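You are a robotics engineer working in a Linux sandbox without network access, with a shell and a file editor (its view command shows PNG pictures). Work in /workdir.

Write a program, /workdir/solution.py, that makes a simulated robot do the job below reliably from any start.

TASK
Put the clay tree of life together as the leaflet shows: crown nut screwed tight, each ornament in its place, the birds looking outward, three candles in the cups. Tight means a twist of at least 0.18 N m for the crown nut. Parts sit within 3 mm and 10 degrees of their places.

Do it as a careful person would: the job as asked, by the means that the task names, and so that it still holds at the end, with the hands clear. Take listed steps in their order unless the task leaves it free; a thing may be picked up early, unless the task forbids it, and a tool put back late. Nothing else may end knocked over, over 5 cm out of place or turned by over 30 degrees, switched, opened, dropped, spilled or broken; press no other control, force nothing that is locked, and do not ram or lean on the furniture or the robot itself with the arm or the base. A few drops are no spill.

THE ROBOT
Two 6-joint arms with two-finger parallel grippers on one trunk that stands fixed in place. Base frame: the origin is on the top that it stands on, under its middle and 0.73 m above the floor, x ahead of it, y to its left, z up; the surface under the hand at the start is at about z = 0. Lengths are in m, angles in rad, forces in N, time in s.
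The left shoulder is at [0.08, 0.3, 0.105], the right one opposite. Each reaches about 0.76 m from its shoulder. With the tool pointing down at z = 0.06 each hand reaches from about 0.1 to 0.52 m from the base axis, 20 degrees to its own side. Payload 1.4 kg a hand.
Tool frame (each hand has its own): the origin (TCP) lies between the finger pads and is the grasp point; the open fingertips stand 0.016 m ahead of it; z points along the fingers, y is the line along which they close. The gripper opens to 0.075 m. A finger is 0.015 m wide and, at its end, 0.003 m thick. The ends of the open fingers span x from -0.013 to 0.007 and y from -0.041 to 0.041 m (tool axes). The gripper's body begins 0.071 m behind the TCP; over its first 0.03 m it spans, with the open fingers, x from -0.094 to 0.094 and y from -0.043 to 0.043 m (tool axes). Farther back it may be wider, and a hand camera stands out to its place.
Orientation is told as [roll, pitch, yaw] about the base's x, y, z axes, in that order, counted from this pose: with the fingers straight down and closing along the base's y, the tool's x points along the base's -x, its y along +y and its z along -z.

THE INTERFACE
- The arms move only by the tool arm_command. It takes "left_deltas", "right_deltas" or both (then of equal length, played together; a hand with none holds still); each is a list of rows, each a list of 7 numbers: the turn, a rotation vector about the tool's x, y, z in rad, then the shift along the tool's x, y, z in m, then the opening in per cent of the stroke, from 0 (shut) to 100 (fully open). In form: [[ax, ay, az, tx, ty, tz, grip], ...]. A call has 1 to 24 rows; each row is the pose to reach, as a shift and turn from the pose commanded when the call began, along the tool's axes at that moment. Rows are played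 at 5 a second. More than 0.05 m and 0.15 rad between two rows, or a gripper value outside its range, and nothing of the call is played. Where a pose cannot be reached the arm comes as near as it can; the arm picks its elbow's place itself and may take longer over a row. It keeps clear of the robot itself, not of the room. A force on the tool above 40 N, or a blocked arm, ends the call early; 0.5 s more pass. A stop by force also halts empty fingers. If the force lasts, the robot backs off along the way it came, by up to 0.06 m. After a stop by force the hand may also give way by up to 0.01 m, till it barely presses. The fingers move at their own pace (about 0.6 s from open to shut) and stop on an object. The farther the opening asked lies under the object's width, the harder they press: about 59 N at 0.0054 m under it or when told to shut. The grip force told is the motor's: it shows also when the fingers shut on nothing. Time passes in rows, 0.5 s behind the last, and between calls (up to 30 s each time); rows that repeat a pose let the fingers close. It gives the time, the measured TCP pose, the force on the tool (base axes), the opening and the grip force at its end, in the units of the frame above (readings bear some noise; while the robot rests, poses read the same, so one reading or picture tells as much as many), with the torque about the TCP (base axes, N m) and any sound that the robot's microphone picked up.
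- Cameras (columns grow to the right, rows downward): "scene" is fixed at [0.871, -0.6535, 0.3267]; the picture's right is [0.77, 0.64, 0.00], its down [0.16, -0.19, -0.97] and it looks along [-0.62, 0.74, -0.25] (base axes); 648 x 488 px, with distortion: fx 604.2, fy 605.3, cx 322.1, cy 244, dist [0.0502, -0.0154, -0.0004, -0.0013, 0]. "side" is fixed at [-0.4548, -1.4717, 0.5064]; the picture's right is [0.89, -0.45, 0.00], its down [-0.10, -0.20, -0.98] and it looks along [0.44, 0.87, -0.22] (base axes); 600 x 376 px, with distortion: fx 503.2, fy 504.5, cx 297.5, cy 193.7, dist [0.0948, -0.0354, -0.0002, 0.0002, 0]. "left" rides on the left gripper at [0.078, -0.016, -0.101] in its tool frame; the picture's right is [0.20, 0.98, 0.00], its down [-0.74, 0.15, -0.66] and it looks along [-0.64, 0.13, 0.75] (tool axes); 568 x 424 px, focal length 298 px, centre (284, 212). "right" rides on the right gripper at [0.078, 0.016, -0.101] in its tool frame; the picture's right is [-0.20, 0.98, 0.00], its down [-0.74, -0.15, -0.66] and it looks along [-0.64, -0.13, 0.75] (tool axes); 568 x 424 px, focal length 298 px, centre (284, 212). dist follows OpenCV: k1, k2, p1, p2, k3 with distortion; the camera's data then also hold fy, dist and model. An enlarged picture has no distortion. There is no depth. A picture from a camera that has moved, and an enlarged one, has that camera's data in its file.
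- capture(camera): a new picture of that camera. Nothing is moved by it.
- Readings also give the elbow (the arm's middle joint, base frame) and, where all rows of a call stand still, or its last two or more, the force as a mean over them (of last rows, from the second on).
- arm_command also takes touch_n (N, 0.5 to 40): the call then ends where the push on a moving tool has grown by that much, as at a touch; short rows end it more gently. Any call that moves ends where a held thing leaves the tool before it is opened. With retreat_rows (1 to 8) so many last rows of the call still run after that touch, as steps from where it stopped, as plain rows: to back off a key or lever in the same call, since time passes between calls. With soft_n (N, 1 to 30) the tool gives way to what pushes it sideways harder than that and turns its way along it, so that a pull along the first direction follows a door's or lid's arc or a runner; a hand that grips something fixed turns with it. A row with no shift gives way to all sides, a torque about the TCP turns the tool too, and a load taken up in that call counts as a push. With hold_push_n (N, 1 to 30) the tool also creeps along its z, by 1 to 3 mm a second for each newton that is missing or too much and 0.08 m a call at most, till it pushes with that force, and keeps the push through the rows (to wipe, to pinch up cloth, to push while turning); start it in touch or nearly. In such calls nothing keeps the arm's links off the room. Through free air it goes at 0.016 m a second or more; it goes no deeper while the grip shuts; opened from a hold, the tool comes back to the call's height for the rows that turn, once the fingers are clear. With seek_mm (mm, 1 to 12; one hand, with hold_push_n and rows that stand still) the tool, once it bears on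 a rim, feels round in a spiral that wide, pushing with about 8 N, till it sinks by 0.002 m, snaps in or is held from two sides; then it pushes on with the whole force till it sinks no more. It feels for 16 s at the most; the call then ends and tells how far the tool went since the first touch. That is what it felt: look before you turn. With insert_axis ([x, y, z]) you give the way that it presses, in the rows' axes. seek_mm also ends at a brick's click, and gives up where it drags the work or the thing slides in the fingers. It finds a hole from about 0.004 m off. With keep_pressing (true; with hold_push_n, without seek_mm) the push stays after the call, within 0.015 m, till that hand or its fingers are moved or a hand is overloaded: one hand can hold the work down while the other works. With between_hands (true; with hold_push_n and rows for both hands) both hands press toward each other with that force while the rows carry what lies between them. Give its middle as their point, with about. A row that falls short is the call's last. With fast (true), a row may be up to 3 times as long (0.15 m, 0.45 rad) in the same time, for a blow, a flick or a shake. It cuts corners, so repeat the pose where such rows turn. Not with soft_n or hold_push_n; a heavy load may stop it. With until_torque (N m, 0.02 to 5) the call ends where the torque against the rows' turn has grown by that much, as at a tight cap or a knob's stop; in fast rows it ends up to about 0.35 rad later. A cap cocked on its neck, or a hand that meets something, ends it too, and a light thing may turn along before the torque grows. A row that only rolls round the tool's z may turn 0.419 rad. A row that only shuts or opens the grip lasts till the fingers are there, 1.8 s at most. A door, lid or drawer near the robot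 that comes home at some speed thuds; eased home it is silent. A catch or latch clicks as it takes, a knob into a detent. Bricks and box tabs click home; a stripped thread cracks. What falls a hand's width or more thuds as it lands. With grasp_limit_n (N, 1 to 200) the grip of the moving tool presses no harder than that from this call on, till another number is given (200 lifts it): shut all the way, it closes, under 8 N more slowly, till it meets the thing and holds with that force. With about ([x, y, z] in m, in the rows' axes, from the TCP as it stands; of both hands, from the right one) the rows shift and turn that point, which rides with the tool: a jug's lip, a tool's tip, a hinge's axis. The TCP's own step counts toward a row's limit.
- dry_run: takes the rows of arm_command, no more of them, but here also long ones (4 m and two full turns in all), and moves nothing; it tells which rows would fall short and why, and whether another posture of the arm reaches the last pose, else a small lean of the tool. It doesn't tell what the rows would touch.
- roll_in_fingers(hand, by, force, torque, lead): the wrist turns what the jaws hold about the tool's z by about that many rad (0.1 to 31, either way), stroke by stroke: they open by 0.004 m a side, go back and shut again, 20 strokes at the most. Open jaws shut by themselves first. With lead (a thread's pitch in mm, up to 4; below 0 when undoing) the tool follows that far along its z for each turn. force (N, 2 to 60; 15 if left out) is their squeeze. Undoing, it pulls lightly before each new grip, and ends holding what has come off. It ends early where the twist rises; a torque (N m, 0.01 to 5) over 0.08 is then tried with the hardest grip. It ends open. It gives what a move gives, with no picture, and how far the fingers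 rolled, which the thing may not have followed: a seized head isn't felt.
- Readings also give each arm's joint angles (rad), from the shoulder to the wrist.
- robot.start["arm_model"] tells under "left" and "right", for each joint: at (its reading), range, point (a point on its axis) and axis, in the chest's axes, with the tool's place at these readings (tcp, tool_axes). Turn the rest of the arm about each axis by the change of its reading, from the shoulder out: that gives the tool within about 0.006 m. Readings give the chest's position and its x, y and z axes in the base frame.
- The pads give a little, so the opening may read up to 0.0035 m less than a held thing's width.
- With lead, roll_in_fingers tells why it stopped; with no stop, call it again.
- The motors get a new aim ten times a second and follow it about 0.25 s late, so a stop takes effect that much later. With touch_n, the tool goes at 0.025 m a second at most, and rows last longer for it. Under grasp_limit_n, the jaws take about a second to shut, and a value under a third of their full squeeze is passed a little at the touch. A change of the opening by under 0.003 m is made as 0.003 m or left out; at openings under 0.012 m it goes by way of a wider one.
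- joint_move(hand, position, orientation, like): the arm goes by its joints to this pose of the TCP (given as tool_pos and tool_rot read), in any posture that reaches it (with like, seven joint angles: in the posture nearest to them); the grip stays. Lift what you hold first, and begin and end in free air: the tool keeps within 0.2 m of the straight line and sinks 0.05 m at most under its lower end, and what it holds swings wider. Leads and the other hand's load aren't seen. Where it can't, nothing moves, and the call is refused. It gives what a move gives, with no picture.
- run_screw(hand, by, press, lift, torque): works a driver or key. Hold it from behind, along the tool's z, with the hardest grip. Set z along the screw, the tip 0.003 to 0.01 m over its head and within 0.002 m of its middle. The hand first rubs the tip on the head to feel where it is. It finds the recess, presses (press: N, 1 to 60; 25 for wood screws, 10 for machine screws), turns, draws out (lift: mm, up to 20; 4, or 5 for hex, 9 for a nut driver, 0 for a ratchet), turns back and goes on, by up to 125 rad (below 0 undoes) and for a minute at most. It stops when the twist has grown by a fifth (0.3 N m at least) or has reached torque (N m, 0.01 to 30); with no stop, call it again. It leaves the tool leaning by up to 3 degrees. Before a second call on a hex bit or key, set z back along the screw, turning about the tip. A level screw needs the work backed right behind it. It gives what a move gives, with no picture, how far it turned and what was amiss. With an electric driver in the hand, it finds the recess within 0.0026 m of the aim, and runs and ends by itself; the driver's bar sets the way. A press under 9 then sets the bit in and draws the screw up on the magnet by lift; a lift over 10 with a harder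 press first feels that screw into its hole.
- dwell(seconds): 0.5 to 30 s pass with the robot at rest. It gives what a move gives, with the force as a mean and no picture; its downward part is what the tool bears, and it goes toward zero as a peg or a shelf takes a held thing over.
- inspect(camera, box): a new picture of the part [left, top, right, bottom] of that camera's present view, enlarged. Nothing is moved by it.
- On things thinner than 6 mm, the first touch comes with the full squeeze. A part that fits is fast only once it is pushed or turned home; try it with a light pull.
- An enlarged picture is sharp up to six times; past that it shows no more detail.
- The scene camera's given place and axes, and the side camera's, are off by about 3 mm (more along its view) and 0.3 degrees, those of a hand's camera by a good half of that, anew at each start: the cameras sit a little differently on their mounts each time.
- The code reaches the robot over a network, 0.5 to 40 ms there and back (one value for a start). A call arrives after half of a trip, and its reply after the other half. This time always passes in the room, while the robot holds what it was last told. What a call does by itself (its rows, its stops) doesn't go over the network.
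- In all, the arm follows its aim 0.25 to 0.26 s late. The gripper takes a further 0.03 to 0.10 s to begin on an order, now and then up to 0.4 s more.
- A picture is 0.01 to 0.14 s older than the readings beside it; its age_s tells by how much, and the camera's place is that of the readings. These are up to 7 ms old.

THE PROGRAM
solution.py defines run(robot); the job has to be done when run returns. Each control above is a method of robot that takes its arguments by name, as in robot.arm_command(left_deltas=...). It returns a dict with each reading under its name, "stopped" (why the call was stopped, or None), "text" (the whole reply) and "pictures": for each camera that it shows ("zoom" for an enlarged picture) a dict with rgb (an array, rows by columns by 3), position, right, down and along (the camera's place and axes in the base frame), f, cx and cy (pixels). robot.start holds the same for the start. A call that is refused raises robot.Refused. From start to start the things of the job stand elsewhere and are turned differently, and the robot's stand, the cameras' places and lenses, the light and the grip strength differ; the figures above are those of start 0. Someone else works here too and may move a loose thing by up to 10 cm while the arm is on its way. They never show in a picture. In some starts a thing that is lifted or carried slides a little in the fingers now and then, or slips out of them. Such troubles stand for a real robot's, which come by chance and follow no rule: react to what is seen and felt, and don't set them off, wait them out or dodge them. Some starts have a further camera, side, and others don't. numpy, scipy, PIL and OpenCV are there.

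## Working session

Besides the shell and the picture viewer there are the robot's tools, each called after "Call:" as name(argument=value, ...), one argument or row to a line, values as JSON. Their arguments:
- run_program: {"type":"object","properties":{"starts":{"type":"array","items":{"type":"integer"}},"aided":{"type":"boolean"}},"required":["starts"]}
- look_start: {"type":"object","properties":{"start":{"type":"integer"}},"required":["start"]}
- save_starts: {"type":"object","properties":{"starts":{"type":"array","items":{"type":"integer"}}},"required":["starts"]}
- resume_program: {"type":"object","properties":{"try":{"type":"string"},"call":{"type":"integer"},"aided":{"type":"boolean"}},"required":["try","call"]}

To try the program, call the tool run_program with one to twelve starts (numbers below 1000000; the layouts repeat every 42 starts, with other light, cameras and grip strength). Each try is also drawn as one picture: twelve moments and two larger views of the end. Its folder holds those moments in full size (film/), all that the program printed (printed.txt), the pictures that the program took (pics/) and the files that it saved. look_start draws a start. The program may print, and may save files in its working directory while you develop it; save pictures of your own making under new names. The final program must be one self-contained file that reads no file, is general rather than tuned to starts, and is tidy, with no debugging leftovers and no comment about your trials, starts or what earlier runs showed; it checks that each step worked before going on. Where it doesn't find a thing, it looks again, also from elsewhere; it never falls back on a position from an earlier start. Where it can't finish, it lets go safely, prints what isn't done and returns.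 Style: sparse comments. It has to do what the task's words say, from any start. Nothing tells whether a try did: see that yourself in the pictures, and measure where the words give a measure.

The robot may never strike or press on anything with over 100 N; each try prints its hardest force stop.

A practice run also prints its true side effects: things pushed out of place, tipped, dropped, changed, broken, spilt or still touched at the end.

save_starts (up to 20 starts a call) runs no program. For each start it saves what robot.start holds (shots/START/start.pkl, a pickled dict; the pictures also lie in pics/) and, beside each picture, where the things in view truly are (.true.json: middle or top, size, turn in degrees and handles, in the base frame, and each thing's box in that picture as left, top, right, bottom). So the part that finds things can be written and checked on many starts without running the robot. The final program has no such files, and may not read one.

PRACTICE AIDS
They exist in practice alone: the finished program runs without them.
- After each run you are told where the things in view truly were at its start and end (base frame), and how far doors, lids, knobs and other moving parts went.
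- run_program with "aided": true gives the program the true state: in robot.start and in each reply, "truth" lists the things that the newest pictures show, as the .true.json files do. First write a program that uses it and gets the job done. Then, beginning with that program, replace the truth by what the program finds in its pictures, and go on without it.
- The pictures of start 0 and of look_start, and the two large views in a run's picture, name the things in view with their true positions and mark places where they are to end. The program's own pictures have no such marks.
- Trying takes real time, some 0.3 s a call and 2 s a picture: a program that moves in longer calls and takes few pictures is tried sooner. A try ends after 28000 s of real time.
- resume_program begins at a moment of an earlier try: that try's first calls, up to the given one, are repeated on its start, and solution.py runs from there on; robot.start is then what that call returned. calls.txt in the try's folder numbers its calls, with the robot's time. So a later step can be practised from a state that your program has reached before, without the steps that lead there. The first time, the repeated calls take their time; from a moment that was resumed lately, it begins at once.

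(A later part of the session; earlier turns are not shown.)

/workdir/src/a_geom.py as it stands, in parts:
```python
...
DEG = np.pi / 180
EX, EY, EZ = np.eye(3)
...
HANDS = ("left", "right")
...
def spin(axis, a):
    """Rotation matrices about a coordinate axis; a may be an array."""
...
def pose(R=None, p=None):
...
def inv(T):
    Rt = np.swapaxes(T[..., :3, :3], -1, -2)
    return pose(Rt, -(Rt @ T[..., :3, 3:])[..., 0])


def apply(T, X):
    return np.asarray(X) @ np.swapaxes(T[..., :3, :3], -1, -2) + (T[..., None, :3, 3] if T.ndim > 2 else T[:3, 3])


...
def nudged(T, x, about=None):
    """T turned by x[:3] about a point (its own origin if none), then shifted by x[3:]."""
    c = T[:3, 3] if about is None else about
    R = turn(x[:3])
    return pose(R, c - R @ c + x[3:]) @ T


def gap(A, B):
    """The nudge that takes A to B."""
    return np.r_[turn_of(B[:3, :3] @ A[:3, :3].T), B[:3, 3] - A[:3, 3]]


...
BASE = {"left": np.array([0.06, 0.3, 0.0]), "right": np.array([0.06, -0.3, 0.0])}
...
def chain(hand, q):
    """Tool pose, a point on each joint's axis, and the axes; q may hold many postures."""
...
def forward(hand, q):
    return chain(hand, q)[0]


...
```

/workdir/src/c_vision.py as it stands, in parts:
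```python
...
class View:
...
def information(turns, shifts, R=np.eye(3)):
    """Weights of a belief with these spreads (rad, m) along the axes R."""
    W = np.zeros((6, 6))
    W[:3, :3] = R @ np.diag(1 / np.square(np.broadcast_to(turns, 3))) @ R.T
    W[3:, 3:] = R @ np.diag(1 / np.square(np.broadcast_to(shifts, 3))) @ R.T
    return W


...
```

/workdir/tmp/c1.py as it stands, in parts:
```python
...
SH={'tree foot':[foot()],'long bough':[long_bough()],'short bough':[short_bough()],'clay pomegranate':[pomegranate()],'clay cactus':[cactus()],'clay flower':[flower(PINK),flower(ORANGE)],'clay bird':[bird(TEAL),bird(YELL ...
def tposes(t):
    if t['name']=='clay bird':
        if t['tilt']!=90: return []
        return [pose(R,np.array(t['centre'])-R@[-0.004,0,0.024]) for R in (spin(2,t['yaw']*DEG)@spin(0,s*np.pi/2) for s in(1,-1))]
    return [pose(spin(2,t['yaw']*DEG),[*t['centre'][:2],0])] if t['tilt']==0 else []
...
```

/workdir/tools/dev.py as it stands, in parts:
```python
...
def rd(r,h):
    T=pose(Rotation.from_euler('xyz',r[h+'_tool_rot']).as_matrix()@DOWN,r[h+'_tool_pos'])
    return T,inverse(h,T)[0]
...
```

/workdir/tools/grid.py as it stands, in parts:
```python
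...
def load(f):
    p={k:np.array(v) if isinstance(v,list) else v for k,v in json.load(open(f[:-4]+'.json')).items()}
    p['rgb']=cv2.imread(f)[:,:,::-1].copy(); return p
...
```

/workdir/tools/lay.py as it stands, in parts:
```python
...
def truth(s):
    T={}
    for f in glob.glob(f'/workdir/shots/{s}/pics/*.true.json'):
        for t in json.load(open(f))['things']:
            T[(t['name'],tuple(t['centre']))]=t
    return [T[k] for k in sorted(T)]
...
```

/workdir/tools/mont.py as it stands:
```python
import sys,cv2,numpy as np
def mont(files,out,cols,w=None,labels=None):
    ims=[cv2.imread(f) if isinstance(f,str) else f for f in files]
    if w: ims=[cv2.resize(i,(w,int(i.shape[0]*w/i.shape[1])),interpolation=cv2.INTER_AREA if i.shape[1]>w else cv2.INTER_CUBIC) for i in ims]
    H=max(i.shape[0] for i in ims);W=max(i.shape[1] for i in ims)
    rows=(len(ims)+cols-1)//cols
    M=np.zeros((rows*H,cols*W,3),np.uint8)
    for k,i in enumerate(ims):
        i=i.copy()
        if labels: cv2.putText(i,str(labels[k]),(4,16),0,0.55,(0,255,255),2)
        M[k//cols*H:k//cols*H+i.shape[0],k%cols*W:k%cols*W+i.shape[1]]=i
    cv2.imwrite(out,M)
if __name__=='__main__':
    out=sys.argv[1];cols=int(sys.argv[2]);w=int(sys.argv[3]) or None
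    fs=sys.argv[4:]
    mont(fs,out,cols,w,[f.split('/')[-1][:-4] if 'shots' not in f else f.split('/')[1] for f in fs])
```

```bash
cd /workdir && cat src/d_world.py; cat tools/dev.py tools/lay.py
```

```text
# ---------------------------------------------------------------- kinds of things

class Field:
    """Distances from a shape, kept on a grid."""

    def __init__(self, shape, cell):
        points = np.vstack([p.points for p in shape])
        self.cell, self.low = cell, points.min(0) - 12 * cell
        solid = np.zeros(np.ceil(np.ptp(points, axis=0) / cell).astype(int) + 25, bool)
        for piece in shape:
            a = ((piece.points.min(0) - self.low) / cell).astype(int)
            b = ((piece.points.max(0) - self.low) / cell).astype(int) + 2
            X = np.moveaxis(np.mgrid[a[0]:b[0], a[1]:b[1], a[2]:b[2]], 0, -1) * cell + self.low
            depth = (X @ piece.planes[:, :3].T + piece.planes[:, 3]).max(-1)
            solid[a[0]:b[0], a[1]:b[1], a[2]:b[2]] |= depth < 0.35 * cell
        self.far = (distance_transform_edt(~solid) * cell).astype(np.float32)
        self.skin = np.argwhere(solid & (distance_transform_edt(solid) < 1.5)) * cell + self.low

    def __call__(self, X):
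        at = (X - self.low) / self.cell
        inside = np.clip(at, 0, np.array(self.far.shape) - 1)
        i = (inside + 0.5).astype(int)
        return self.far[i[..., 0], i[..., 1], i[..., 2]] + 0.8 * self.cell * np.abs(at - inside).max(-1)


def finger_balls():
    balls = []
    for z, x0, x1, thick in ((14.7, -5.5, 6, 2.6), (11.5, -9, 6.3, 3), (8, -12, 6.5, 3.4), (4, -15, 6.8, 3.8), (-1, -19, 7, 4.4),
                             (-7, -23, 7.5, 5.2), (-14, -29, 8, 6.4), (-22, -35, 8.6, 9), (-31, -44, 9.5, 12), (-42, -70, 11, 18),
                             (-55, -94, 14, 26)):
        for x in np.linspace(x0 + thick / 2, x1 - thick / 2, int((x1 - x0 - thick) / (thick + 2)) + 2):
            balls.append((x, thick / 2, z, thick / 2))
    return np.array(balls) * MM


FINGER_BALLS = finger_balls()
FINGERS = {1: finger(1), -1: finger(-1)}


def hand_balls(hand, opening):
    """Balls (x, y, z, radius) in the tool's frame that fill the fingers, the gripper and its camera."""
    s = SIDE[hand]
    body = [(x, y, -88, 19) for x in (-78, -55, -30, -4) for y in (-27, 0, 27)] + [(-44, 0, z, 34) for z in (-120, -150)]
    camera = [(x, -s * x / 5, -112, 9) for x in (5, 20, 35, 50)] + [(80, -s * 16, -108, 20)]
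    one = FINGER_BALLS + [0, opening / 2, 0, 0]
    return np.vstack([np.array(camera + body) * MM, one, one * [1, -1, 1, 1]])


def grips(centre, width, tilts, depths, frames=(np.eye(3),), ease=0.0):
    """Ways to hold a place (mm) on a part: tool pose in the part's frame, width, and how awkward each is.
    A tilt above 0 lowers the camera; depth is how far the place lies from the TCP toward the fingertips."""
    found = []
    for frame, tilt, depth in itertools.product(frames, tilts, depths):
        R = frame @ DOWN @ spin(1, -tilt * DEG)
        place = (np.array(centre) - R @ [-2 + depth / 6, 0, depth]) * MM
        found.append((pose(R, place), width * MM, ease + abs(tilt - 15) / 90 + (depth - min(depths)) / 20))
    return found


class Kind:
    def __init__(self, name, shape, colour=None, cell=1.0, copies=1, ribs=0, holds=(), rests=(0,), shank=0.0, squeeze=25):
        self.name, self.shape, self.colour, self.ribs = name, shape, colour, ribs
        self.shank, self.squeeze = shank * MM, squeeze
        self.points = np.vstack([p.points for p in shape])
        self.centre = (self.points.min(0) + self.points.max(0)) / 2
        self.radius = float(np.linalg.norm(self.points - self.centre, axis=1).max())
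        self.field = Field(shape, cell * MM)
        skin = self.field.skin
        self.balls = skin[np.unique((skin / (3.5 * cell * MM + 0.002)).round(), axis=0, return_index=True)[1]]
        self.round = copies > 2
        self.copies = pose(spin(2, np.arange(copies) * 2 * np.pi / copies))
        self.rests = [self.resting(spin(0, tilt * DEG)) for tilt in rests]
        holds = [h for h in holds if self.closes(*h[:2])]
        self.grasps, self.widths, self.awkward = (np.array([h[i] for h in holds]) for i in range(3))

    def closes(self, G, width):
        balls = hand_balls("left", width + 4 * MM)
        return (self.field(apply(G, balls[:, :3])) - balls[:, 3]).min() > 0

    def resting(self, R):
        """The pose in which it stands turned by R on the table, its middle over the origin."""
        middle = R @ self.centre
        return pose(R, [-middle[0], -middle[1], -(self.points @ R[2]).min()])


def make_kinds():
    steep, any_way = range(-60, 61, 10), [*range(-60, 61, 10), -135, -120, -105, -90, -75, 75, 90, 105, 120, 135]
    both = [spin(2, 0.0), spin(2, np.pi)]

    def across(slope):
        return [spin(1, -slope * DEG) @ spin(2, a) for a in (np.pi / 2, -np.pi / 2)]

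    flat = [s * t for s in (-1, 1) for t in (50, 60, 70, 80, 90, 100)]
    perch = (grips((2, 0, 28.5), 14, range(-120, 121, 15), (3, 9), both)
             + grips((-16, 0, 37), 8.6, flat, (8, 11, 13), across(44), 0.2)
             + grips((2.5, 0, 26), 24.5, flat, (8, 11, 13), across(20), 0.6))
    ornament = dict(copies=24, shank=15)
    kinds = [
        Kind("foot", foot(), PINK, 2, 2, holds=grips((0, 0, 112), 5.6, range(-90, 91, 10), (2,))
             + grips((0, 0, 112), 9, range(-90, 91, 10), (2,), [spin(2, np.pi / 2)]), squeeze=200),
        Kind("long bough", long_bough(), BLUE, 1.5, 2, squeeze=200,
             holds=grips((48, 0, 31), 7, steep, (4,)) + grips((-48, 0, 31), 7, steep, (4,), ease=0.4)),
        Kind("short bough", short_bough(), BLUE, 1, 2, holds=grips((0, 0, 14), 33.2, steep, (5, 9)), squeeze=40),
        Kind("bead", bead(), ORANGE, copies=24, holds=grips((0, 0, 21), 34, any_way, (2, 8)), rests=(0, 90)),
        Kind("crown nut", nut(), YELLOW, copies=24, holds=grips((0, 0, 25), 30, any_way, (2, 8)), rests=(0, 90, 180), shank=10),
        Kind("candle", candle(), PURPLE, copies=24, rests=(0, 90), shank=16,
             holds=grips((0, 0, 46), 18, any_way, (3, 8, 11)) + grips((0, 0, 34), 18, steep, (3, 8, 11), ease=0.1)),
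        Kind("pomegranate", pomegranate(), RED, holds=grips((0, 0, 26.6), 28, any_way, (3, 8)), rests=(0, 90, 60), **ornament),
        Kind("cactus", cactus(), GREEN, ribs=12, holds=grips((0, 0, 33), 24.5, any_way, (3, 8)), rests=(0, 90), **ornament)]
    for name, colour in (("pink flower", PINK), ("orange flower", ORANGE)):
        kinds.append(Kind(name, flower(colour), colour, ribs=8, holds=grips((0, 0, 26.7), 29.5, any_way, (3, 8)),
                          rests=(0, 60, 90, 180), **ornament))
    for name, colour in (("teal bird", TEAL), ("yellow bird", YELLOW)):
        kinds.append(Kind(name, bird(colour), colour, holds=perch, rests=(90, -90), shank=15))
    kinds += [Kind("leaflet", leaflet_stand(), cell=4), Kind("pin rack", rack(60, 115), cell=2), Kind("candle rack", rack(30, 85), cell=2),
              Kind("arm mount", arm_mount(), cell=3), Kind("pole", pole(), cell=4)]
    return {kind.name: kind for kind in kinds}


class Thing:
    def __init__(self, kind, T, fixed=False):
        self.kind, self.pose, self.fixed = kind, T, fixed
        self.host = None

    @property
    def centre(self):
        return apply(self.pose, self.kind.centre)

    def carried_by(self, other):
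        return self is other or (self.host is not None and self.host.carried_by(other))


def distances(things, X, radii):
    """How far each set of balls (X: sets, balls, 3) stays from the things; no more than 0.04 m is told."""
    flat = X.reshape(-1, 3)
    radii = np.broadcast_to(radii, X.shape[:-1]).ravel()
    least = np.full(len(flat), 0.04)
    low, high = (flat - radii[:, None] - 0.04).T.copy(), (flat + radii[:, None] + 0.04).T.copy()
    for thing in things:
        points = apply(thing.pose, thing.kind.points)
        a, b = points.min(0), points.max(0)
        i = np.flatnonzero((low[2] < b[2]) & (low[1] < b[1]) & (high[1] > a[1]) & (low[0] < b[0]) & (high[0] > a[0]))
        if len(i):
            least[i] = np.minimum(least[i], thing.kind.field(apply(inv(thing.pose), flat[i])) - radii[i])
    return least.reshape(X.shape[:-1]).min(-1)


LINK_RADII = np.array([42, 40, 40, 40, 48, 40, 36, 34, 34, 42, 40, 38]) * MM


def link_balls(points):
    """Middles of the balls that fill upper arm, forearm and wrist, from the joints' points."""
    def between(i, j, shares):
        return points[..., i, None, :] + np.array(shares)[:, None] * (points[..., j, None, :] - points[..., i, None, :])
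    return np.concatenate([between(1, 2, (0.2, 0.4, 0.6, 0.8, 1)), between(2, 3, (0.2, 0.4, 0.6, 0.8, 1)), between(3, 4, (0.5, 1))], -2)
import sys,glob,pickle,os
sys.path.insert(0,'/workdir/tools')
from mont import mont
import grid
def source(upto='z'): return ''.join(open(f).read() for f in sorted(glob.glob('/workdir/src/?_*.py')) if os.path.basename(f)[0]<=upto)
for _f in sorted(glob.glob('/workdir/src/?_*.py')): exec(compile(open(_f).read(),_f,'exec'))
np.set_printoptions(precision=2,suppress=True,linewidth=170)
def draw(view,items,others=(),up=1,im=None,col=(255,255,255),gain=1):
    if im is None:
        im=(255*(view.rgb[:,:,::-1]/255)**(1/gain)).astype(np.uint8).copy()
        if up!=1: im=cv2.resize(im,None,fx=up,fy=up,interpolation=cv2.INTER_CUBIC)
    for k,(s,T) in enumerate(items):
        h=[o for j,(s2,P) in enumerate(list(items)+list(others)) if j!=k for o in outlines(view,s2,P)]
        X,n,a,b=contour(view,s,T,h,4/up)
        for p in view.pixels(X)*up: cv2.circle(im,(int(p[0]*16-8),int(p[1]*16-8)),14,col,-1,cv2.LINE_AA,4)
    return im
def aspic(view): return dict(rgb=view.rgb.astype(np.uint8),position=view.pose[:3,3],right=view.pose[:3,0],down=view.pose[:3,1],along=view.pose[:3,2],f=view.f,cx=view.centre[0],cy=view.centre[1])
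def rd(r,h):
    T=pose(Rotation.from_euler('xyz',r[h+'_tool_rot']).as_matrix()@DOWN,r[h+'_tool_pos'])
    return T,inverse(h,T)[0]
def sdist(view,piece,T,q):
    uv=view.pixels(apply(inv(view.pose)@T,piece.points)); P=uv[cv2.convexHull(uv.astype(np.float32),returnPoints=False)[:,0]]
    e=np.roll(P,-1,0)-P; k=np.linalg.norm(e,axis=1)>1e-3; n=unit(e[k,::-1]*[1,-1])
    return (q@n.T-(n*P[k]).sum(1)).max(1)
def owned(view,shape,T,others,reach,step=4):
    X,n,a,b=contour(view,shape,T,others,step); uv=view.pixels(X)
    if len(X)<8: return None
    at,cl=find_borders(view,uv,n,a,b,reach)
    own=outlines(view,shape,T); Tc=inv(view.pose)@T
    idx=np.array([k for k,p in enumerate(shape) if Outline(view,p,Tc).shown])
    who=idx[first_hit(view,own,uv-0.3*n)]
    k=cl>0.35
    return (uv+at[:,None]*n)[k],who[k],cl[k]
def bundle(build,P,obs,fixed=(),rounds=(8,5,4,3,3),sig=2.0,belief=None,others=None,colours=None):
    """obs: list of [view,T,T_prior]; P dict of params"""
    names=[k for k in P if k not in fixed]; P=dict(P); P0=dict(P)
    belief=information(0.1,0.03) if belief is None else belief
    for reach in rounds:
        S=build(P); Sd=[build({**P,k:P[k]+0.05}) for k in names]
        H=np.eye(len(names))/sig**2; g=np.array([P[k]-P0[k] for k in names])/sig**2; back=[]; allr=[]
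        for i,o in enumerate(obs):
            v,T,Tp=o; m=owned(v,build(P,colours[i]) if colours and colours[i] else S,T,others[i] if others else [],reach)
            if m is None: back.append(None); continue
            q,who,cl=m
            def res(S2,T2,base=None):
                r=np.zeros(len(q)) if base is None else base.copy()
                for k in np.unique(who):
                    if base is not None and S2[k].points.shape==S[k].points.shape and np.allclose(S2[k].points,S[k].points,atol=1e-9): continue
                    r[who==k]=sdist(v,S2[k],T2,q[who==k])
                return r
            r=res(S,T); allr.append(r)
            A=np.array([(res(s,T,r)-r)/0.05 for s in Sd]).T
            B=np.array([(res(S,nudged(T,e*1e-4))-r)/1e-4 for e in np.eye(6)]).T
            w=cl**2/(1+(r/max(1.2,reach/3))**2)**2/1.5**2
            BB=np.linalg.inv(B.T@(B*w[:,None])+belief); AB=A.T@(B*w[:,None]); gb=B.T@(w*r)+belief@gap(Tp,T)
            H+=A.T@(A*w[:,None])-AB@BB@AB.T; g+=A.T@(w*r)-AB@BB@gb; back.append((BB,AB,gb))
        d=-np.linalg.solve(H,g)
        for k,x in zip(names,d): P[k]+=x
        for o,b in zip(obs,back):
            if b: o[1]=nudged(o[1],-b[0]@(b[2]+b[1].T@d))
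    sd=np.sqrt(np.diag(np.linalg.inv(H)))
    print('mad px',np.median(np.abs(np.concatenate(allr))).round(2),' '.join(f'{k}={P[k]:.2f}({s:.2f})' for k,s in zip(names,sd)))
    return P
import json,glob,pickle,numpy as np
def truth(s):
    T={}
    for f in glob.glob(f'/workdir/shots/{s}/pics/*.true.json'):
        for t in json.load(open(f))['things']:
            T[(t['name'],tuple(t['centre']))]=t
    return [T[k] for k in sorted(T)]
if __name__=='__main__':
  for s in range(42):
    T=truth(s)
    f=[t for t in T if t['name']=='tree foot'][0]
    b=[t for t in T if t['name']=='long bough'][0]
    odd=[(t['name'],t['centre'],t['tilt']) for t in T if (t['name']=='clay bird')!=(t['tilt']!=0) or (t['name']=='clay bird' and t['tilt']!=90) or t['foot_top_z'][0]>0.002]
    print(s,'foot',f['centre'][:2],f['yaw'],'LB',b['centre'][:2],b['yaw'],odd, set(tuple(t['size']) for t in T if t['name'] in('tree foot','long bough')))
```

View /workdir/start0/pics/000_scene.png

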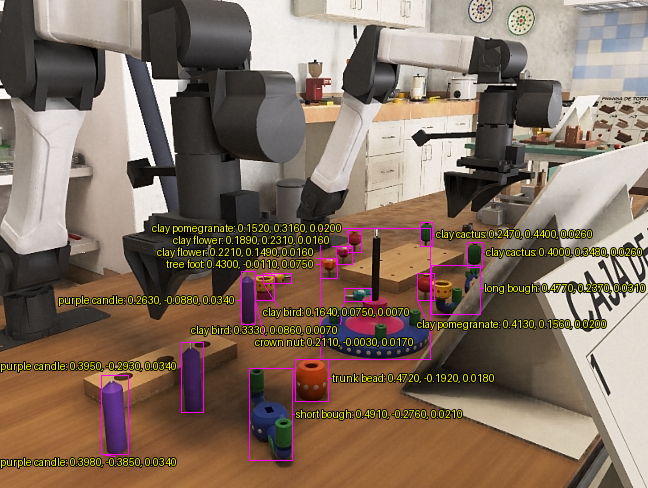

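```bash
cd /workdir && cat tmp/exp2.py | head -90; echo ------; cat tmp/f2.py; echo -----; cat tmp/l3.py; echo ----; cat tmp/l1.py; echo; cat tmp/c1.py | head -40; python -c "
import sys; sys.path.insert(0,'tools')
from lay import *
for t in truth(0): print(t)
" | cut -c1-330
```

```text
MOUNT={h:pose(np.array([[0.2028*s,0.9792,0],[-0.7386,0.1529*s,-0.6566],[-0.6429,0.1333*s,0.7543]]).T,[0.0777,-0.0161*s,-0.1008]) for h,s in SIDE.items()}
HP=np.array([[0,.041,.016],[0,-.041,.016],[-.094,.07,-.05],[-.094,-.07,-.05],[.015,.07,-.05],[.015,-.07,-.05],[.095,0,-.09],[.095,0,-.125],[-.044,0,-.1],[-.044,0,-.17],[0.03,0,-0.115],[-.044,0,-.05]])
def safe(h,Q,foot,zmin=0.095):
    T,P,A=chain(h,Q); X=apply(T,HP)
    X=np.concatenate([X,P[...,3:5,:]-[0,0,0.04]],-2)
    ok=(X[...,2]>zmin).all(-1)
    ok&=~((np.hypot(X[...,0]-foot[0],X[...,1]-foot[1])<0.075)&(X[...,2]<0.2)).any(-1)
    ok&=~((X[...,0]>0.46+X[...,2]*0.5)&(X[...,2]<0.33)).any(-1)
    ok&=(np.hypot(X[...,0],X[...,1])>0.14).all(-1)&(X[...,1]*SIDE[h]>-0.12).all(-1)&(np.abs(X[...,1])<0.6).all(-1)&(X[...,0]>0.02).all(-1)
    return ok
def run(robot):
    rng=np.random.default_rng(1)
    m=M(robot); S=robot.start; TT=S['truth']; foot=np.array([t for t in TT if t['name']=='tree foot'][0]['centre'])
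    out=[]
    park={h:np.array([0.35*SIDE[h],-0.3,1.5,1.2,0,0]) for h in HANDS}
    for h in HANDS: m.jm(h,park[h])
    for h in HANDS:
        for g in (100,66,33,0,100):
            r=m.rows(h,[park[h]]*5,g)
            out.append(('finger',h,g,r,robot.inspect(camera=h,box=[142,100,426,312])['pictures']['zoom']))
    for h in HANDS:
        Q=rng.uniform([-1.6,-0.6,0.5,-0.3,-1.1,-2.0],[1.6,1.1,2.4,1.45,1.1,2.0],(150000,6))
        Q=Q[safe(h,Q,foot)]; T=forward(h,Q); k=T[:,2,2]<-0.3; Q=Q[k];T=T[k]
        C=inv(T@MOUNT[h]); CW=(T@MOUNT[h])[:,:3,3]
        jobs=[]
        seen=set()
        for t in TT:
            c=np.array(t['centre'])
            if t['name']=='tree foot': jobs.append((t,c-[0,0,0.015],34,0.1,0.2,0.36)); continue
            if (c[1]>0)!=(h=='left'): continue
            if t['name']=='long bough':
                a=np.radians(t['yaw'])
                for k in (-0.1,0,0.1): jobs.append((t,c+k*np.array([np.cos(a),np.sin(a),0]),3,0.065,0.2,0.4))
            elif t['name'] not in seen or 'bird' in t['name']: jobs.append((t,c,4 if t['name'] in('clay bird','short bough') else 2,0.075 if 'bough' in t['name'] else 0.045,0.18,0.34))
            seen.add(t['name'])
        cur=park[h]
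        for t,c,n,rad,d0,d1 in jobs:
            X=(C[:,:3,:3]@c)+C[:,:3,3]; d=np.linalg.norm(X,axis=1); u=284+297.6*X[:,0]/X[:,2]; v=212+297.6*X[:,1]/X[:,2]; rp=297.6*rad/d
            ok=np.where((X[:,2]>0)&(d>d0)&(d<d1)&(np.abs(u-284)<250-rp)&(v>0.85*rp)&(v<200-0.6*rp))[0]
            if not len(ok): print('none',t['name']); continue
            dirs=unit(CW[ok]-c); chosen=[]
            for i in range(n):
                if t['name']=='tree foot': sc=rng.random(len(ok))
                else: sc=(np.min([np.linalg.norm(dirs-e,axis=1) for e in chosen],0) if chosen else 1-dirs[:,2])-1.5*d[ok]
                for j in np.argsort(-sc)[:200]:
                    q=Q[ok[j]]; path=None
                    for via in ([],[park[h]]):
                        W=[cur]+via+[q]
                        if all(safe(h,np.linspace(a,b,25),foot,0.085).all() for a,b in zip(W,W[1:])): path=W;break
                    if path: break
                if not path: continue
                chosen.append(dirs[j]); j=ok[j]
                rows=[]
                for a,b in zip(path,path[1:]):
                    k=int(max(np.abs(b-a).sum()/0.13,2)); L=np.linspace(a,b,400); F=forward(h,L)
                    st=np.maximum(np.linalg.norm(np.diff(F[:,:3,3],axis=0),axis=1)/0.045,Rotation.from_matrix(F[1:,:3,:3]@np.swapaxes(F[:-1,:3,:3],1,2)).magnitude()/0.14)
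                    cs=np.r_[0,np.cumsum(st)]; k=int(cs[-1])+1
                    rows+=list(L[np.minimum(np.searchsorted(cs,np.arange(1,k+1)*cs[-1]/k),399)])
                rows+=[q]*3
                for a in range(0,len(rows),18): r=m.rows(h,rows[a:a+18])
                if r['stopped']: print(r['stopped'])
                cur=q
                w=max(rp[j]*1.34,48);hh=w*424/568
                box=[max(0,u[j]-w),max(0,v[j]-hh),min(568,u[j]+w),min(424,v[j]+hh)]
                z=robot.inspect(camera=h,box=[int(b) for b in box])['pictures']['zoom']
                out.append((t,h,q,r,z))
        m.jm(h,park[h])
    pickle.dump(out,open('data.pkl','wb'))
------
exec(open('/workdir/tools/dev.py').read())
from scipy.optimize import least_squares
D=pickle.load(open('runs/011_start8/data.pkl','rb')); FP=pickle.load(open('tmp/footposes.pkl','rb'))
T0=pose(spin(2,-70*DEG),[0.206,0,0])
def torque(h,q):
    T,P,A=chain(h,q)
    pts=[(1,(P[1]+P[2])/2,1.4),(2,(P[2]+P[3])/2,1.0),(3,P[3],0.4),(3,P[4],0.4),(5,apply(T,[-0.044,0,-0.1]),0.7),(5,apply(T,[0.06,0,-0.11]),0.08)]
    return np.array([sum(m*9.81*np.cross(c-P[j],-EZ)@A[j] for k,c,m in pts if k>=j) for j in range(6)])
for h in HANDS:
    ids=[i for i in FP if D[i][1]==h]
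    Q=np.array([rd(D[i][3],h)[1] for i in ids]); TR=np.array([rd(D[i][3],h)[0] for i in ids]); QC=np.array([D[i][2] for i in ids])
    CR=np.array([View(D[i][4]).pose for i in ids]); MT=inv(TR[0])@CR[0]
    CT=np.array([T0@inv(FP[i])@c for i,c in zip(ids,CR)])
    TQ=np.array([torque(h,q) for q in Q]); SG=np.sign(np.diff(np.vstack([QC[:1]*0,QC]),axis=0))
    # error measured at the foot as seen from camera
    def resid(x,use):
        x=x*use
        q=Q+x[:6]+TQ*x[6:12]+SG*x[12:18]+np.tanh(TQ/[1,.3,.3,.05,.03,.01])*x[30:36]+(Q-Q.mean(0))*x[36:42]
        C=nudged(np.eye(4),x[24:30],BASE[h])@forward(h,q)@nudged(np.eye(4),x[18:24])@MT
        out=[]
        for c,ct in zip(C,CT):
            g=gap(T0,c@inv(ct)@T0); out.append(np.r_[g[:3]/0.002,g[3:]/0.0005])
        return np.r_[np.ravel(out),x/np.r_[[.05]*6,[.02]*3,[.1]*3,[.01]*6,[.01]*3,[.003]*3,[.01]*3,[.003]*3,[.01]*6,[.02]*6]]
    for name,sel in (('offs+mount',[0,3]),('+base',[0,3,4]),('+sag',[0,1,3,4]),('+sag+dir',[0,1,2,3,4]),('+sag+play',[0,1,3,4,5]),('+sag+gain',[0,1,3,4,6]),('all',range(7))):
        use=np.zeros((7,6)); use[list(sel)]=1; use=use.ravel()
        s=least_squares(resid,np.zeros(42),args=(use,),loss='soft_l1'); r=resid(s.x,use)[:-42].reshape(-1,6)
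        print(h,name,'rot mrad',r[:,:3].std(0)*2,'mm',r[:,3:].std(0)*.5)
        if name in('+sag','all'): print((s.x*use).reshape(7,6)*1e3)
    print('torque range',TQ.min(0),TQ.max(0))
    x=s.x
    def cam(i):
        q=rd(D[i][3],h)[1]; tq=torque(h,q)
        q=q+x[:6]+tq*x[6:12]+np.tanh(tq/[1,.3,.3,.05,.03,.01])*x[30:36]+(q-Q.mean(0))*x[36:42]
        return nudged(np.eye(4),x[24:30],BASE[h])@forward(h,q)@nudged(np.eye(4),x[18:24])@MT
    CAM=globals().setdefault('CAM',{})
    for i,d in enumerate(D):
        if d[1]==h: CAM[i]=cam(i)
    CAM[h]=nudged(np.eye(4),x[18:24])@MT
pickle.dump(CAM,open('tmp/cams.pkl','wb'))
-----
exec(open('/workdir/tmp/l1.py').read().split("if __name__")[0])
u=np.array([np.sin(30*DEG),0,np.cos(30*DEG)])
B=[slab(GREY,[(0,2),(3,2),(151.5,259),(148.5,259)],-210.5,210.5)]
ins=np.array([u*l+EY*w for l,w in [(0.008,w) for w in np.linspace(-.2,.2,12)]+[(l,s*0.204) for l in np.linspace(0.02,0.28,8) for s in(-1,1)]])
out=np.array([u*l+EY*w for l,w in [(-0.01,w) for w in np.linspace(-.2,.2,12)]+[(l,s*0.22) for l in np.linspace(0.02,0.28,8) for s in(-1,1)]])
ims=[];lab=[];LP={}
for s in range(42):
    S=pickle.load(open(f'shots/{s}/start.pkl','rb')); v=View(undist(S['pictures']['scene']))
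    g=np.stack(np.meshgrid(np.arange(.42,.66,.005),np.arange(-.5,.3,.005),[0]),-1).reshape(-1,1,3)
    white=lambda X:(lambda c:c.min(-1)/(c.max(-1)+30)*c.min(-1)/255)(v.sample(v.project(X)))
    k=np.argmax(np.clip(white(g+ins)-white(g+out),-.1,.3).mean(1)); T=pose(None,g[k,0])
    f=Fit([v],B,T,information([0.003,0.003,0.02],[0.02,0.02,0.003]),reaches=(15,10,6,4)); LP[s]=(f.pose[:3,3],f.score)
    if f.score>0.45 and v.pose[0,3]<0.6:
        im=grid.ortho(aspic(v),f.pose[:3,3],-EY,-u,(100,210),(-280,-90),1.3,step=1000); ims.append(im); lab.append(s)
print({s:(np.round(p[:2],2).tolist(),round(c,1)) for s,(p,c) in LP.items()})
pickle.dump(LP,open('tmp/leaflets.pkl','wb'))
mont(ims,'tmp/m1.png',13,None,lab)
----
exec(open('/workdir/tools/dev.py').read())
def undist(p):
    p=dict(p)
    if 'dist' in p:
        K=np.array([[p['f'],0,p['cx']-.5],[0,p.get('fy',p['f']),p['cy']-.5],[0,0,1]]); K2=K.copy(); K2[1,1]=p['f']
        p['rgb']=cv2.undistort(np.asarray(p['rgb']),K,np.array(p['dist']),None,K2)
    return {k:np.asarray(v) for k,v in p.items() if k!='model'}
if __name__=='__main__':
  ims=[]
  for s in (4,8,9,19,27,36):
    S=pickle.load(open(f'shots/{s}/start.pkl','rb')); p=undist(S['pictures']['scene'])
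    ims.append(grid.ortho(p,np.zeros(3),-EY,-EX,(-800,750),(-850,150),0.42,step=100))
  mont(ims,'tmp/m1.png',3)

exec(open('/workdir/tools/dev.py').read())
from lay import truth
SH={'tree foot':[foot()],'long bough':[long_bough()],'short bough':[short_bough()],'clay pomegranate':[pomegranate()],'clay cactus':[cactus()],'clay flower':[flower(PINK),flower(ORANGE)],'clay bird':[bird(TEAL),bird(YELLOW)],'purple candle':[candle()],'trunk bead':[bead()],'crown nut':[nut()]}
def tposes(t):
    if t['name']=='clay bird':
        if t['tilt']!=90: return []
        return [pose(R,np.array(t['centre'])-R@[-0.004,0,0.024]) for R in (spin(2,t['yaw']*DEG)@spin(0,s*np.pi/2) for s in(1,-1))]
    return [pose(spin(2,t['yaw']*DEG),[*t['centre'][:2],0])] if t['tilt']==0 else []
if __name__=='__main__':
    D=pickle.load(open('runs/011_start8/data.pkl','rb')); CAM=pickle.load(open('tmp/cams.pkl','rb')); Z=pickle.load(open('runs/007_start0/zooms.pkl','rb'))
    jobs=[(View(D[i][4],CAM[i]),[D[i][0]]) for i in range(10,len(D)) if D[i][0]['name']!='tree foot' or i%6==0]+[(View(z),[t]) for t,z in Z]
    for s in range(42):
        S=pickle.load(open(f'shots/{s}/start.pkl','rb')); T=truth(s)
        for c in('left','right','scene'): jobs.append((View(S['pictures'][c]),T))
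    PX={c:[] for c in range(12)}
    for v,T in jobs:
        for t in T:
            if t['name'] not in SH: continue
            c=apply(inv(v.pose),t['centre'])
            if c[2]<0.05 or not v.holds(v.pixels(c),10) or v.f/c[2]<600: continue
            fs=[(Fit([v],S,P,information(0.06,0.02),reaches=(20,12,8,4,2,1)),S) for S in SH[t['name']] for P in tposes(t)]
            if not fs: continue
            f,S=max(fs,key=lambda a:a[0].score)
            if f.score<0.5: continue
            sh=outlines(v,S,f.pose); lo=np.min([o.low for o in sh],0); hi=np.max([o.high for o in sh],0)
            uv=np.random.uniform(np.maximum(lo-15,3),np.minimum(hi+15,v.size-3),(700,2))
            col=np.array([o.colour for o in sh]+[WOOD])
            L=np.array([col[first_hit(v,sh,uv+d)] for d in ([0,0],[2,0],[-2,0],[0,2],[0,-2])]); k=(L==L[0]).all(0)
            rgb=v.sample(uv[None])[0]
            for c in range(12): PX[c].append(rgb[k&(L[0]==c)][:60])
    pickle.dump(PX,open('tmp/px.pkl','wb'))
    ims=[]
    for c in range(9):
        p=np.vstack(PX[c]); top=p.max(1); a=(p[:,0]-p[:,1])/(top+3); b=(p[:,1]-p[:,2])/(top+3); print(c,len(p))
        if c==0: im=np.full((1000,1000,3),255,np.uint8); im2=im.copy()
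        col=[(255,0,0),(200,100,255),(0,160,0),(0,0,220),(0,128,255),(0,210,230),(200,200,0),(160,0,130),(90,90,90)][c]
        for x,y,m in list(zip(a,b,top))[::max(1,len(p)//3000)]: cv2.circle(im if m>70 else im2,(int(500+x*500),int(500-y*500)),1,col,-1)
    for I in(im,im2):
        for g in range(0,1000,100): cv2.line(I,(g,0),(g,999),(200,200,200)); cv2.line(I,(0,g),(999,g),(200,200,200)); cv2.putText(I,f'{g/500-1:.1f}',(g,12),0,0.45,(0,0,0)); cv2.putText(I,f'{1-g/500:.1f}',(0,g),0,0.45,(0,0,0))
    mont([im,im2],'tmp/m1.png',2,900)
{'name': 'clay bird', 'centre': [0.164, 0.075, 0.007], 'size': [0.041, 0.014, 0.048], 'yaw': -29.0, 'tilt': 90, 'foot_top_z': [0.0, 0.014]}
{'name': 'clay bird', 'centre': [0.333, 0.086, 0.007], 'size': [0.041, 0.014, 0.048], 'yaw': 138.0, 'tilt': 90, 'foot_top_z': [0.0, 0.014]}
{'name': 'clay cactus', 'centre': [0.247, 0.44, 0.026], 'size': [0.025, 0.025, 0.051], 'yaw': 6.0, 'tilt': 0, 'foot_top_z': [0.0, 0.051]}
{'name': 'clay cactus', 'centre': [0.4, 0.348, 0.026], 'size': [0.025, 0.025, 0.051], 'yaw': -82.0, 'tilt': 0, 'foot_top_z': [0.0, 0.051], 'box': [339, 95, 381, 143]}
{'name': 'clay flower', 'centre': [0.189, 0.231, 0.016], 'size': [0.031, 0.031, 0.032], 'yaw': 110.0, 'tilt': 0, 'foot_top_z': [0.0, 0.032]}
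{'name': 'clay flower', 'centre': [0.221, 0.149, 0.016], 'size': [0.031, 0.031, 0.032], 'yaw': 92.0, 'tilt': 0, 'foot_top_z': [0.0, 0.032]}
{'name': 'clay pomegranate', 'centre': [0.152, 0.316, 0.02], 'size': [0.028, 0.028, 0.04], 'yaw': -117.0, 'tilt': 0, 'foot_top_z': [0.0, 0.04]}
{'name': 'clay pomegranate', 'centre': [0.413, 0.156, 0.02], 'size': [0.028, 0.028, 0.04], 'yaw': 179.0, 'tilt': 0, 'foot_top_z': [0.0, 0.04], 'box': [51, 68, 104, 114]}
{'name': 'crown nut', 'centre': [0.211, -0.003, 0.017], 'size': [0.03, 0.03, 0.034], 'yaw': 17.0, 'tilt': 0, 'foot_top_z': [0.0, 0.034]}
{'name': 'long bough', 'centre': [0.477, 0.237, 0.031], 'size': [0.3, 0.033, 0.064], 'yaw': -94.0, 'tilt': 0, 'foot_top_z': [-0.001, 0.063], 'box': [0, 134, 356, 243]}
{'name': 'purple candle', 'centre': [0.263, -0.088, 0.034], 'size': [0.018, 0.018, 0.068], 'yaw': 73.0, 'tilt': 0, 'foot_top_z': [0.0, 0.068]}
{'name': 'purple candle', 'centre': [0.395, -0.293, 0.034], 'size': [0.018, 0.018, 0.068], 'yaw': -51.0, 'tilt': 0, 'foot_top_z': [0.0, 0.068]}
{'name': 'purple candle', 'centre': [0.398, -0.385, 0.034], 'size': [0.018, 0.018, 0.068], 'yaw': -79.0, 'tilt': 0, 'foot_top_z': [0.0, 0.068]}
{'name': 'short bough', 'centre': [0.491, -0.276, 0.021], 'size': [0.12, 0.033, 0.042], 'yaw': -31.0, 'tilt': 0, 'foot_top_z': [0.0, 0.042]}
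{'name': 'tree foot', 'centre': [0.43, -0.011, 0.075], 'size': [0.148, 0.148, 0.149], 'yaw': 84.0, 'tilt': 0, 'foot_top_z': [0.0, 0.149]}
{'name': 'trunk bead', 'centre': [0.472, -0.192, 0.018], 'size': [0.034, 0.034, 0.036], 'yaw': -124.0, 'tilt': 0, 'foot_top_z': [0.0, 0.036]}
```

```bash
cd /workdir && cat > tmp/g1.py <<'EOF'
exec(open('/workdir/tools/dev.py').read())
D=pickle.load(open('runs/011_start8/data.pkl','rb'))
def torque(h,q):
    T,P,A=chain(h,q)
    pts=[(1,(P[1]+P[2])/2,1.4),(2,(P[2]+P[3])/2,1.0),(3,P[3],0.4),(3,P[4],0.4),(5,apply(T,[-0.044,0,-0.1]),0.7),(5,apply(T,[0.06,0,-0.11]),0.08)]
    return np.array([sum(m*9.81*np.cross(c-P[j],-EZ)@A[j] for k,c,m in pts if k>=j) for j in range(6)])
for h in HANDS:
    d=[x for x in D[10:] if x[1]==h]
    Q=np.array([rd(x[3],h)[1] for x in d]); QC=np.array([x[2] for x in d]); TQ=np.array([torque(h,q) for q in Q]); SG=np.sign(np.diff(np.vstack([QC[:1]*0,QC]),axis=0))
    E=(QC-Q)*1e3
    for j in range(6):
        A=np.c_[np.ones(len(Q)),SG[:,j],TQ[:,j],SG[:,j]*np.abs(TQ[:,j])]
        x=np.linalg.lstsq(A,E[:,j],rcond=None)[0]; r=E[:,j]-A@x
        print(h,j,x,'mad',np.median(np.abs(r)).round(2),'sd',r.std().round(2),'raw',E[:,j].std().round(2),'tq',TQ[:,j].min().round(2),TQ[:,j].max().round(2))
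print(D[20][3]['text']); print({k:type(v).__name__ for k,v in D[20][3].items()}); print(D[20][3]['left_tool_pos'],D[20][3]['left_tool_rot'])
EOF
python tmp/g1.py; cat tmp/expbase.py | head -60
```

```text
left 0 [-1.02  0.39  0.    0.  ] mad 1.59 sd 2.33 raw 2.36 tq 0.0 0.0
left 1 [0.8  1.46 0.09 0.1 ] mad 2.05 sd 2.66 raw 3.32 tq 0.73 10.8
left 2 [-11.57   5.74   2.06  -0.74] mad 2.04 sd 3.2 raw 3.71 tq 4.39 5.94
left 3 [ 0.87  4.56 -3.35  5.3 ] mad 2.66 sd 4.45 raw 8.37 tq -0.42 1.02
left 4 [ 0.68  4.92 -4.46 13.8 ] mad 1.7 sd 3.38 raw 9.48 tq -0.38 0.46
left 5 [  1.89   8.   -35.82   2.63] mad 3.13 sd 6.43 raw 10.65 tq -0.07 0.06
right 0 [-0.16  0.68  0.    0.  ] mad 1.38 sd 2.44 raw 2.53 tq 0.0 0.0
right 1 [ 1.37  0.46 -0.06  0.55] mad 1.56 sd 2.79 raw 3.76 tq 0.97 9.54
right 2 [-21.68  11.02   3.7   -1.66] mad 2.15 sd 3.82 raw 4.57 tq 4.94 5.74
right 3 [ 1.67  4.95 -6.34  7.28] mad 2.07 sd 4.7 raw 9.39 tq -0.15 0.72
right 4 [ 0.95  5.33 -2.72 14.28] mad 2.29 sd 4.6 raw 10.6 tq -0.45 0.33
right 5 [  0.81   6.06 -29.78  39.66] mad 2.86 sd 5.11 raw 8.93 tq -0.04 0.07
time_s: 59.6
left_tool_pos: [0.3099, 0.0905, 0.2152]
left_tool_rot: [0.236, -0.236, -1.876]
left_ft_force: [-0.8, 1.2, -1.6]
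left_mean force: [-1.02, 0.84, -1.18]
left_wrist_torque: [-0.05, -0.01, 0.03]
left_grip_width: 0.0749
left_gripper_force: 0.1
left_joint angles: [0.764, 0.045, 0.0, 1.424, 1.354, 1.47, -1.068]
left_elbow: [0.0829, 0.278, 0.369]
right_tool_pos: [0.3206, -0.3943, 0.2942]
right_tool_rot: [-0.003, -0.735, -0.344]
right_ft_force: [-0.9, 0.1, -0.5]
right_mean force: [0.03, 0.01, 0.26]
right_wrist_torque: [0.03, 0.03, 0.01]
right_grip_width: 0.0749
right_gripper_force: 0.0
right_joint angles: [-0.346, -0.298, 0.0, 1.497, 1.208, 1.573, -0.002]
right_elbow: [0.0061, -0.2801, 0.357]
left joints allow a turn about the tool's z of: [0.873, -3.316]
chest position: [0.0002, 0.0, 0.105]
chest axes: [[1.0, 0.0, 0.0], [0.0, 1.0, 0.0], [0.0, 0.0, 1.0]]
{'stopped': 'NoneType', 'text': 'str', 'time_s': 'float', 'left_tool_pos': 'list', 'left_tool_rot': 'list', 'left_ft_force': 'list', 'left_mean force': 'list', 'left_wrist_torque': 'list', 'left_grip_width': 'float', 'left_gripper_force': 'float', 'left_joint angles': 'list', 'left_elbow': 'list', 'right_tool_pos': 'list', 'right_tool_rot': 'list', 'right_ft_force': 'list', 'right_mean force': 'list', 'right_wrist_torque': 'list', 'right_grip_width': 'float', 'right_gripper_force': 'float', 'right_joint angles': 'list', 'right_elbow': 'list', "left joints allow a turn about the tool's z of": 'list', 'chest position': 'list', 'chest axes': 'list', 'truth': 'list', 'pictures': 'dict'}
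[0.3099, 0.0905, 0.2152] [0.236, -0.236, -1.876]

import pickle,time
def rd(r,h):
    T=pose(Rotation.from_euler('xyz',r[h+'_tool_rot']).as_matrix()@DOWN,r[h+'_tool_pos'])
    return T,inverse(h,T)[0]
class M:
    def __init__(s,robot): s.robot=robot; s.cmd={}; s.log=[]
    def jm(s,h,q):
        T=forward(h,q)
        r=s.robot.joint_move(hand=h,position=T[:3,3].tolist(),orientation=Rotation.from_matrix(T[:3,:3]@DOWN).as_euler('xyz').tolist(),like=joints_to_reading(h,q))
        s.cmd[h]=T; s.log.append(('jm',h,np.array(q),r)); return r
    def rows(s,h,qs,g=100,**kw):
        rows=[]
        for q in qs:
            D=inv(s.cmd[h])@forward(h,q); rows.append([*turn_of(D[:3,:3]).tolist(),*D[:3,3].tolist(),g])
        r=s.robot.arm_command(**{h+'_deltas':rows},**kw); s.cmd[h]=forward(h,qs[-1]); s.log.append(('rows',h,np.array(qs[-1]),r)); return r
    def dwell(s,h,t=0.5):
        r=s.robot.dwell(seconds=t); s.log.append(('dwell',h,s.log[-1][2],r)); return r
```

```bash
cd /workdir && cat > tmp/g2.py <<'EOF'
exec(open('/workdir/tmp/c1.py').read().split("if __name__")[0])
from scipy.optimize import least_squares
D=pickle.load(open('runs/011_start8/data.pkl','rb')); FP=pickle.load(open('tmp/footposes.pkl','rb')); CAM=pickle.load(open('tmp/cams.pkl','rb'))
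T0=pose(spin(2,-70*DEG),[0.206,0,0])
def torque(h,q):
    T,P,A=chain(h,q)
    pts=[(1,(P[1]+P[2])/2,1.4),(2,(P[2]+P[3])/2,1.0),(3,P[3],0.4),(3,P[4],0.4),(5,apply(T,[-0.044,0,-0.1]),0.7),(5,apply(T,[0.06,0,-0.11]),0.08)]
    return np.array([sum(m*9.81*np.cross(c-P[j],-EZ)@A[j] for k,c,m in pts if k>=j) for j in range(6)])
rng=np.random.default_rng(0)
for h in HANDS:
    ids=[i for i in FP if D[i][1]==h]
    MT=inv(rd(D[ids[0]][3],h)[0])@View(D[ids[0]][4]).pose
    others=[]
    for i in range(10,len(D)):
        t=D[i][0]
        if D[i][1]!=h or t['name']=='tree foot': continue
        v=View(D[i][4],CAM[i])
        fs=[(Fit([v],S,P,information(0.06,0.02),reaches=(8,4,2,1)),P) for S in SH[t['name']] for P in tposes(t)]
        if not fs: continue
        f,P=max(fs,key=lambda a:a[0].score)
        if f.score>0.5: others.append((i,t['name'],inv(CAM[i])@f.pose,P,t['centre']))
    def cam(x,i):
        q=rd(D[i][3],h)[1]
        return nudged(np.eye(4),x[18:24],BASE[h])@forward(h,q+x[:6]+torque(h,q)*x[6:12])@nudged(np.eye(4),x[12:18])@MT
    mean=np.r_[np.zeros(6),0,1.2e-3,1.2e-3,12e-3,12e-3,12e-3,np.zeros(12)]
    sd=np.r_[.015,.015,.015,.05,.05,.05, 1e-5,7e-4,7e-4,5e-3,5e-3,5e-3,[.003]*3,[.0015]*3,[.008]*3,[.006]*3]
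    for n in (4,6,10,len(ids)):
        errs=[]
        for rep in range(3 if n<30 else 1):
            use=rng.choice(ids,n,replace=False)
            def resid(x):
                out=[]
                for i in use:
                    g=gap(T0,cam(x,i)@FP[i] if False else cam(x,i)@inv(View(D[i][4]).pose)@FP[i]); out.append(np.r_[g[:3]/0.003,g[3:]/0.0007])
                return np.r_[np.ravel(out),(x-mean)/sd]
            x=least_squares(resid,mean,max_nfev=6).x
            e=np.array([apply(cam(x,i)@Z,apply(inv(P),c))-c for i,nm,Z,P,c in others])*1e3
            errs.append(e)
            print(h,n,'rms',np.sqrt((e**2).mean(0)),'max',np.abs(e).max(0))
    print((x*1e3).reshape(4,6))
    for (i,nm,Z,P,c),ee in zip(others,e): print('   ',nm,c,ee)
EOF
python tmp/g2.py
```

```text
left 4 rms [2.19 2.73 0.97] max [3.8  4.4  2.13]
left 4 rms [1.22 2.46 1.13] max [2.49 3.64 2.48]
left 4 rms [1.92 2.86 0.94] max [3.7  4.87 2.58]
left 6 rms [1.15 1.39 0.98] max [2.46 2.92 2.06]
left 6 rms [1.14 2.55 0.95] max [3.04 4.38 2.02]
left 6 rms [0.88 2.54 1.48] max [2.19 4.9  3.2 ]
left 10 rms [1.39 2.08 1.11] max [2.66 4.32 2.24]
left 10 rms [0.9  1.47 0.85] max [2.   2.59 1.92]
left 10 rms [1.76 1.7  1.26] max [3.82 3.34 1.98]
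left 34 rms [0.76 1.16 0.85] max [1.83 3.05 1.95]
[[ -7.22   4.69  -5.82 -12.46  40.2  -56.91]
 [  0.     0.92   1.12   8.14  15.    11.72]
 [ -0.75  -0.26   0.39   0.91  -1.04  -1.05]
 [ -3.21 -16.11  -2.05  -1.44  -5.41   0.09]]
    long bough [0.488, 0.217, 0.031] [0.39 1.06 0.67]
    long bough [0.488, 0.217, 0.031] [-0.2  -1.68  0.03]
    long bough [0.488, 0.217, 0.031] [-1.17 -0.31  1.58]
    long bough [0.488, 0.217, 0.031] [-0.79  1.6   0.85]
    long bough [0.488, 0.217, 0.031] [-0.49  0.81 -0.01]
    long bough [0.488, 0.217, 0.031] [-0.15  1.4   0.52]
    long bough [0.488, 0.217, 0.031] [-0.34  1.22  0.28]
    long bough [0.488, 0.217, 0.031] [-1.04 -0.56 -0.03]
    long bough [0.488, 0.217, 0.031] [-0.95  0.68 -0.02]
    trunk bead [0.349, 0.095, 0.018] [ 0.07 -1.57  1.06]
    trunk bead [0.349, 0.095, 0.018] [0.45 0.92 0.89]
    clay cactus [0.153, 0.38, 0.026] [0.14 1.57 0.99]
    clay cactus [0.153, 0.38, 0.026] [-0.48 -0.32  0.81]
    clay pomegranate [0.413, 0.425, 0.02] [1.18 0.33 0.07]
    clay pomegranate [0.413, 0.425, 0.02] [-0.41  0.09 -0.24]
    clay flower [0.412, 0.135, 0.016] [-1.83 -0.64  1.68]
    clay flower [0.412, 0.135, 0.016] [ 0.08 -0.06  0.8 ]
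    clay bird [0.19, 0.315, 0.007] [-1.05  0.38  1.95]
    clay bird [0.19, 0.315, 0.007] [-0.9  -3.05 -0.22]
    clay bird [0.19, 0.315, 0.007] [-1.02 -0.72  0.37]
    clay bird [0.19, 0.315, 0.007] [-1.03 -0.18  0.9 ]
    clay bird [0.41, 0.355, 0.007] [ 0.54  1.24 -0.1 ]
    clay bird [0.41, 0.355, 0.007] [0.24 1.76 0.26]
    clay bird [0.41, 0.355, 0.007] [0.43 0.07 1.41]
    clay bird [0.41, 0.355, 0.007] [-0.79  1.42  1.17]
    purple candle [0.366, 0.04, 0.034] [-0.51 -0.86  0.37]
    purple candle [0.366, 0.04, 0.034] [0.19 1.04 0.5 ]
right 4 rms [2.39 1.71 1.37] max [4.42 3.79 2.54]
right 4 rms [2.49 2.68 1.15] max [4.73 4.96 2.15]
right 4 rms [1.95 1.94 1.19] max [3.52 3.79 2.23]
right 6 rms [2.01 1.69 1.61] max [3.62 3.76 2.38]
right 6 rms [2.01 1.51 2.18] max [4.72 3.58 3.13]
right 6 rms [1.9  3.84 1.3 ] max [3.68 6.92 1.94]
right 10 rms [1.91 1.42 1.55] max [3.79 2.33 2.46]
right 10 rms [2.18 1.64 1.16] max [3.7  3.74 2.34]
right 10 rms [1.85 1.97 1.25] max [3.41 3.87 2.12]
right 34 rms [1.87 1.34 1.29] max [4.01 3.1  2.04]
[[  5.13   3.8   -6.34  67.64 -18.15 -11.63]
 [ -0.     1.     1.24  12.43  12.33  12.46]
 [ -0.83   0.94   0.01   1.54   0.16  -0.38]
 [  5.18 -12.99   1.46  16.95   0.53  -2.99]]
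    short bough [0.526, -0.202, 0.021] [-2.97 -1.5   0.78]
    short bough [0.526, -0.202, 0.021] [-0.82  0.54  0.8 ]
    short bough [0.526, -0.202, 0.021] [-0.38 -0.81  1.45]
    short bough [0.526, -0.202, 0.021] [-0.88 -0.76  1.83]
    purple candle [0.22, -0.143, 0.034] [-0.33 -0.13  1.58]
    purple candle [0.22, -0.143, 0.034] [0.41 1.02 2.04]
    crown nut [0.429, -0.286, 0.017] [ 4.01 -3.1   0.17]
    crown nut [0.429, -0.286, 0.017] [-1.16 -0.04 -0.07]
```

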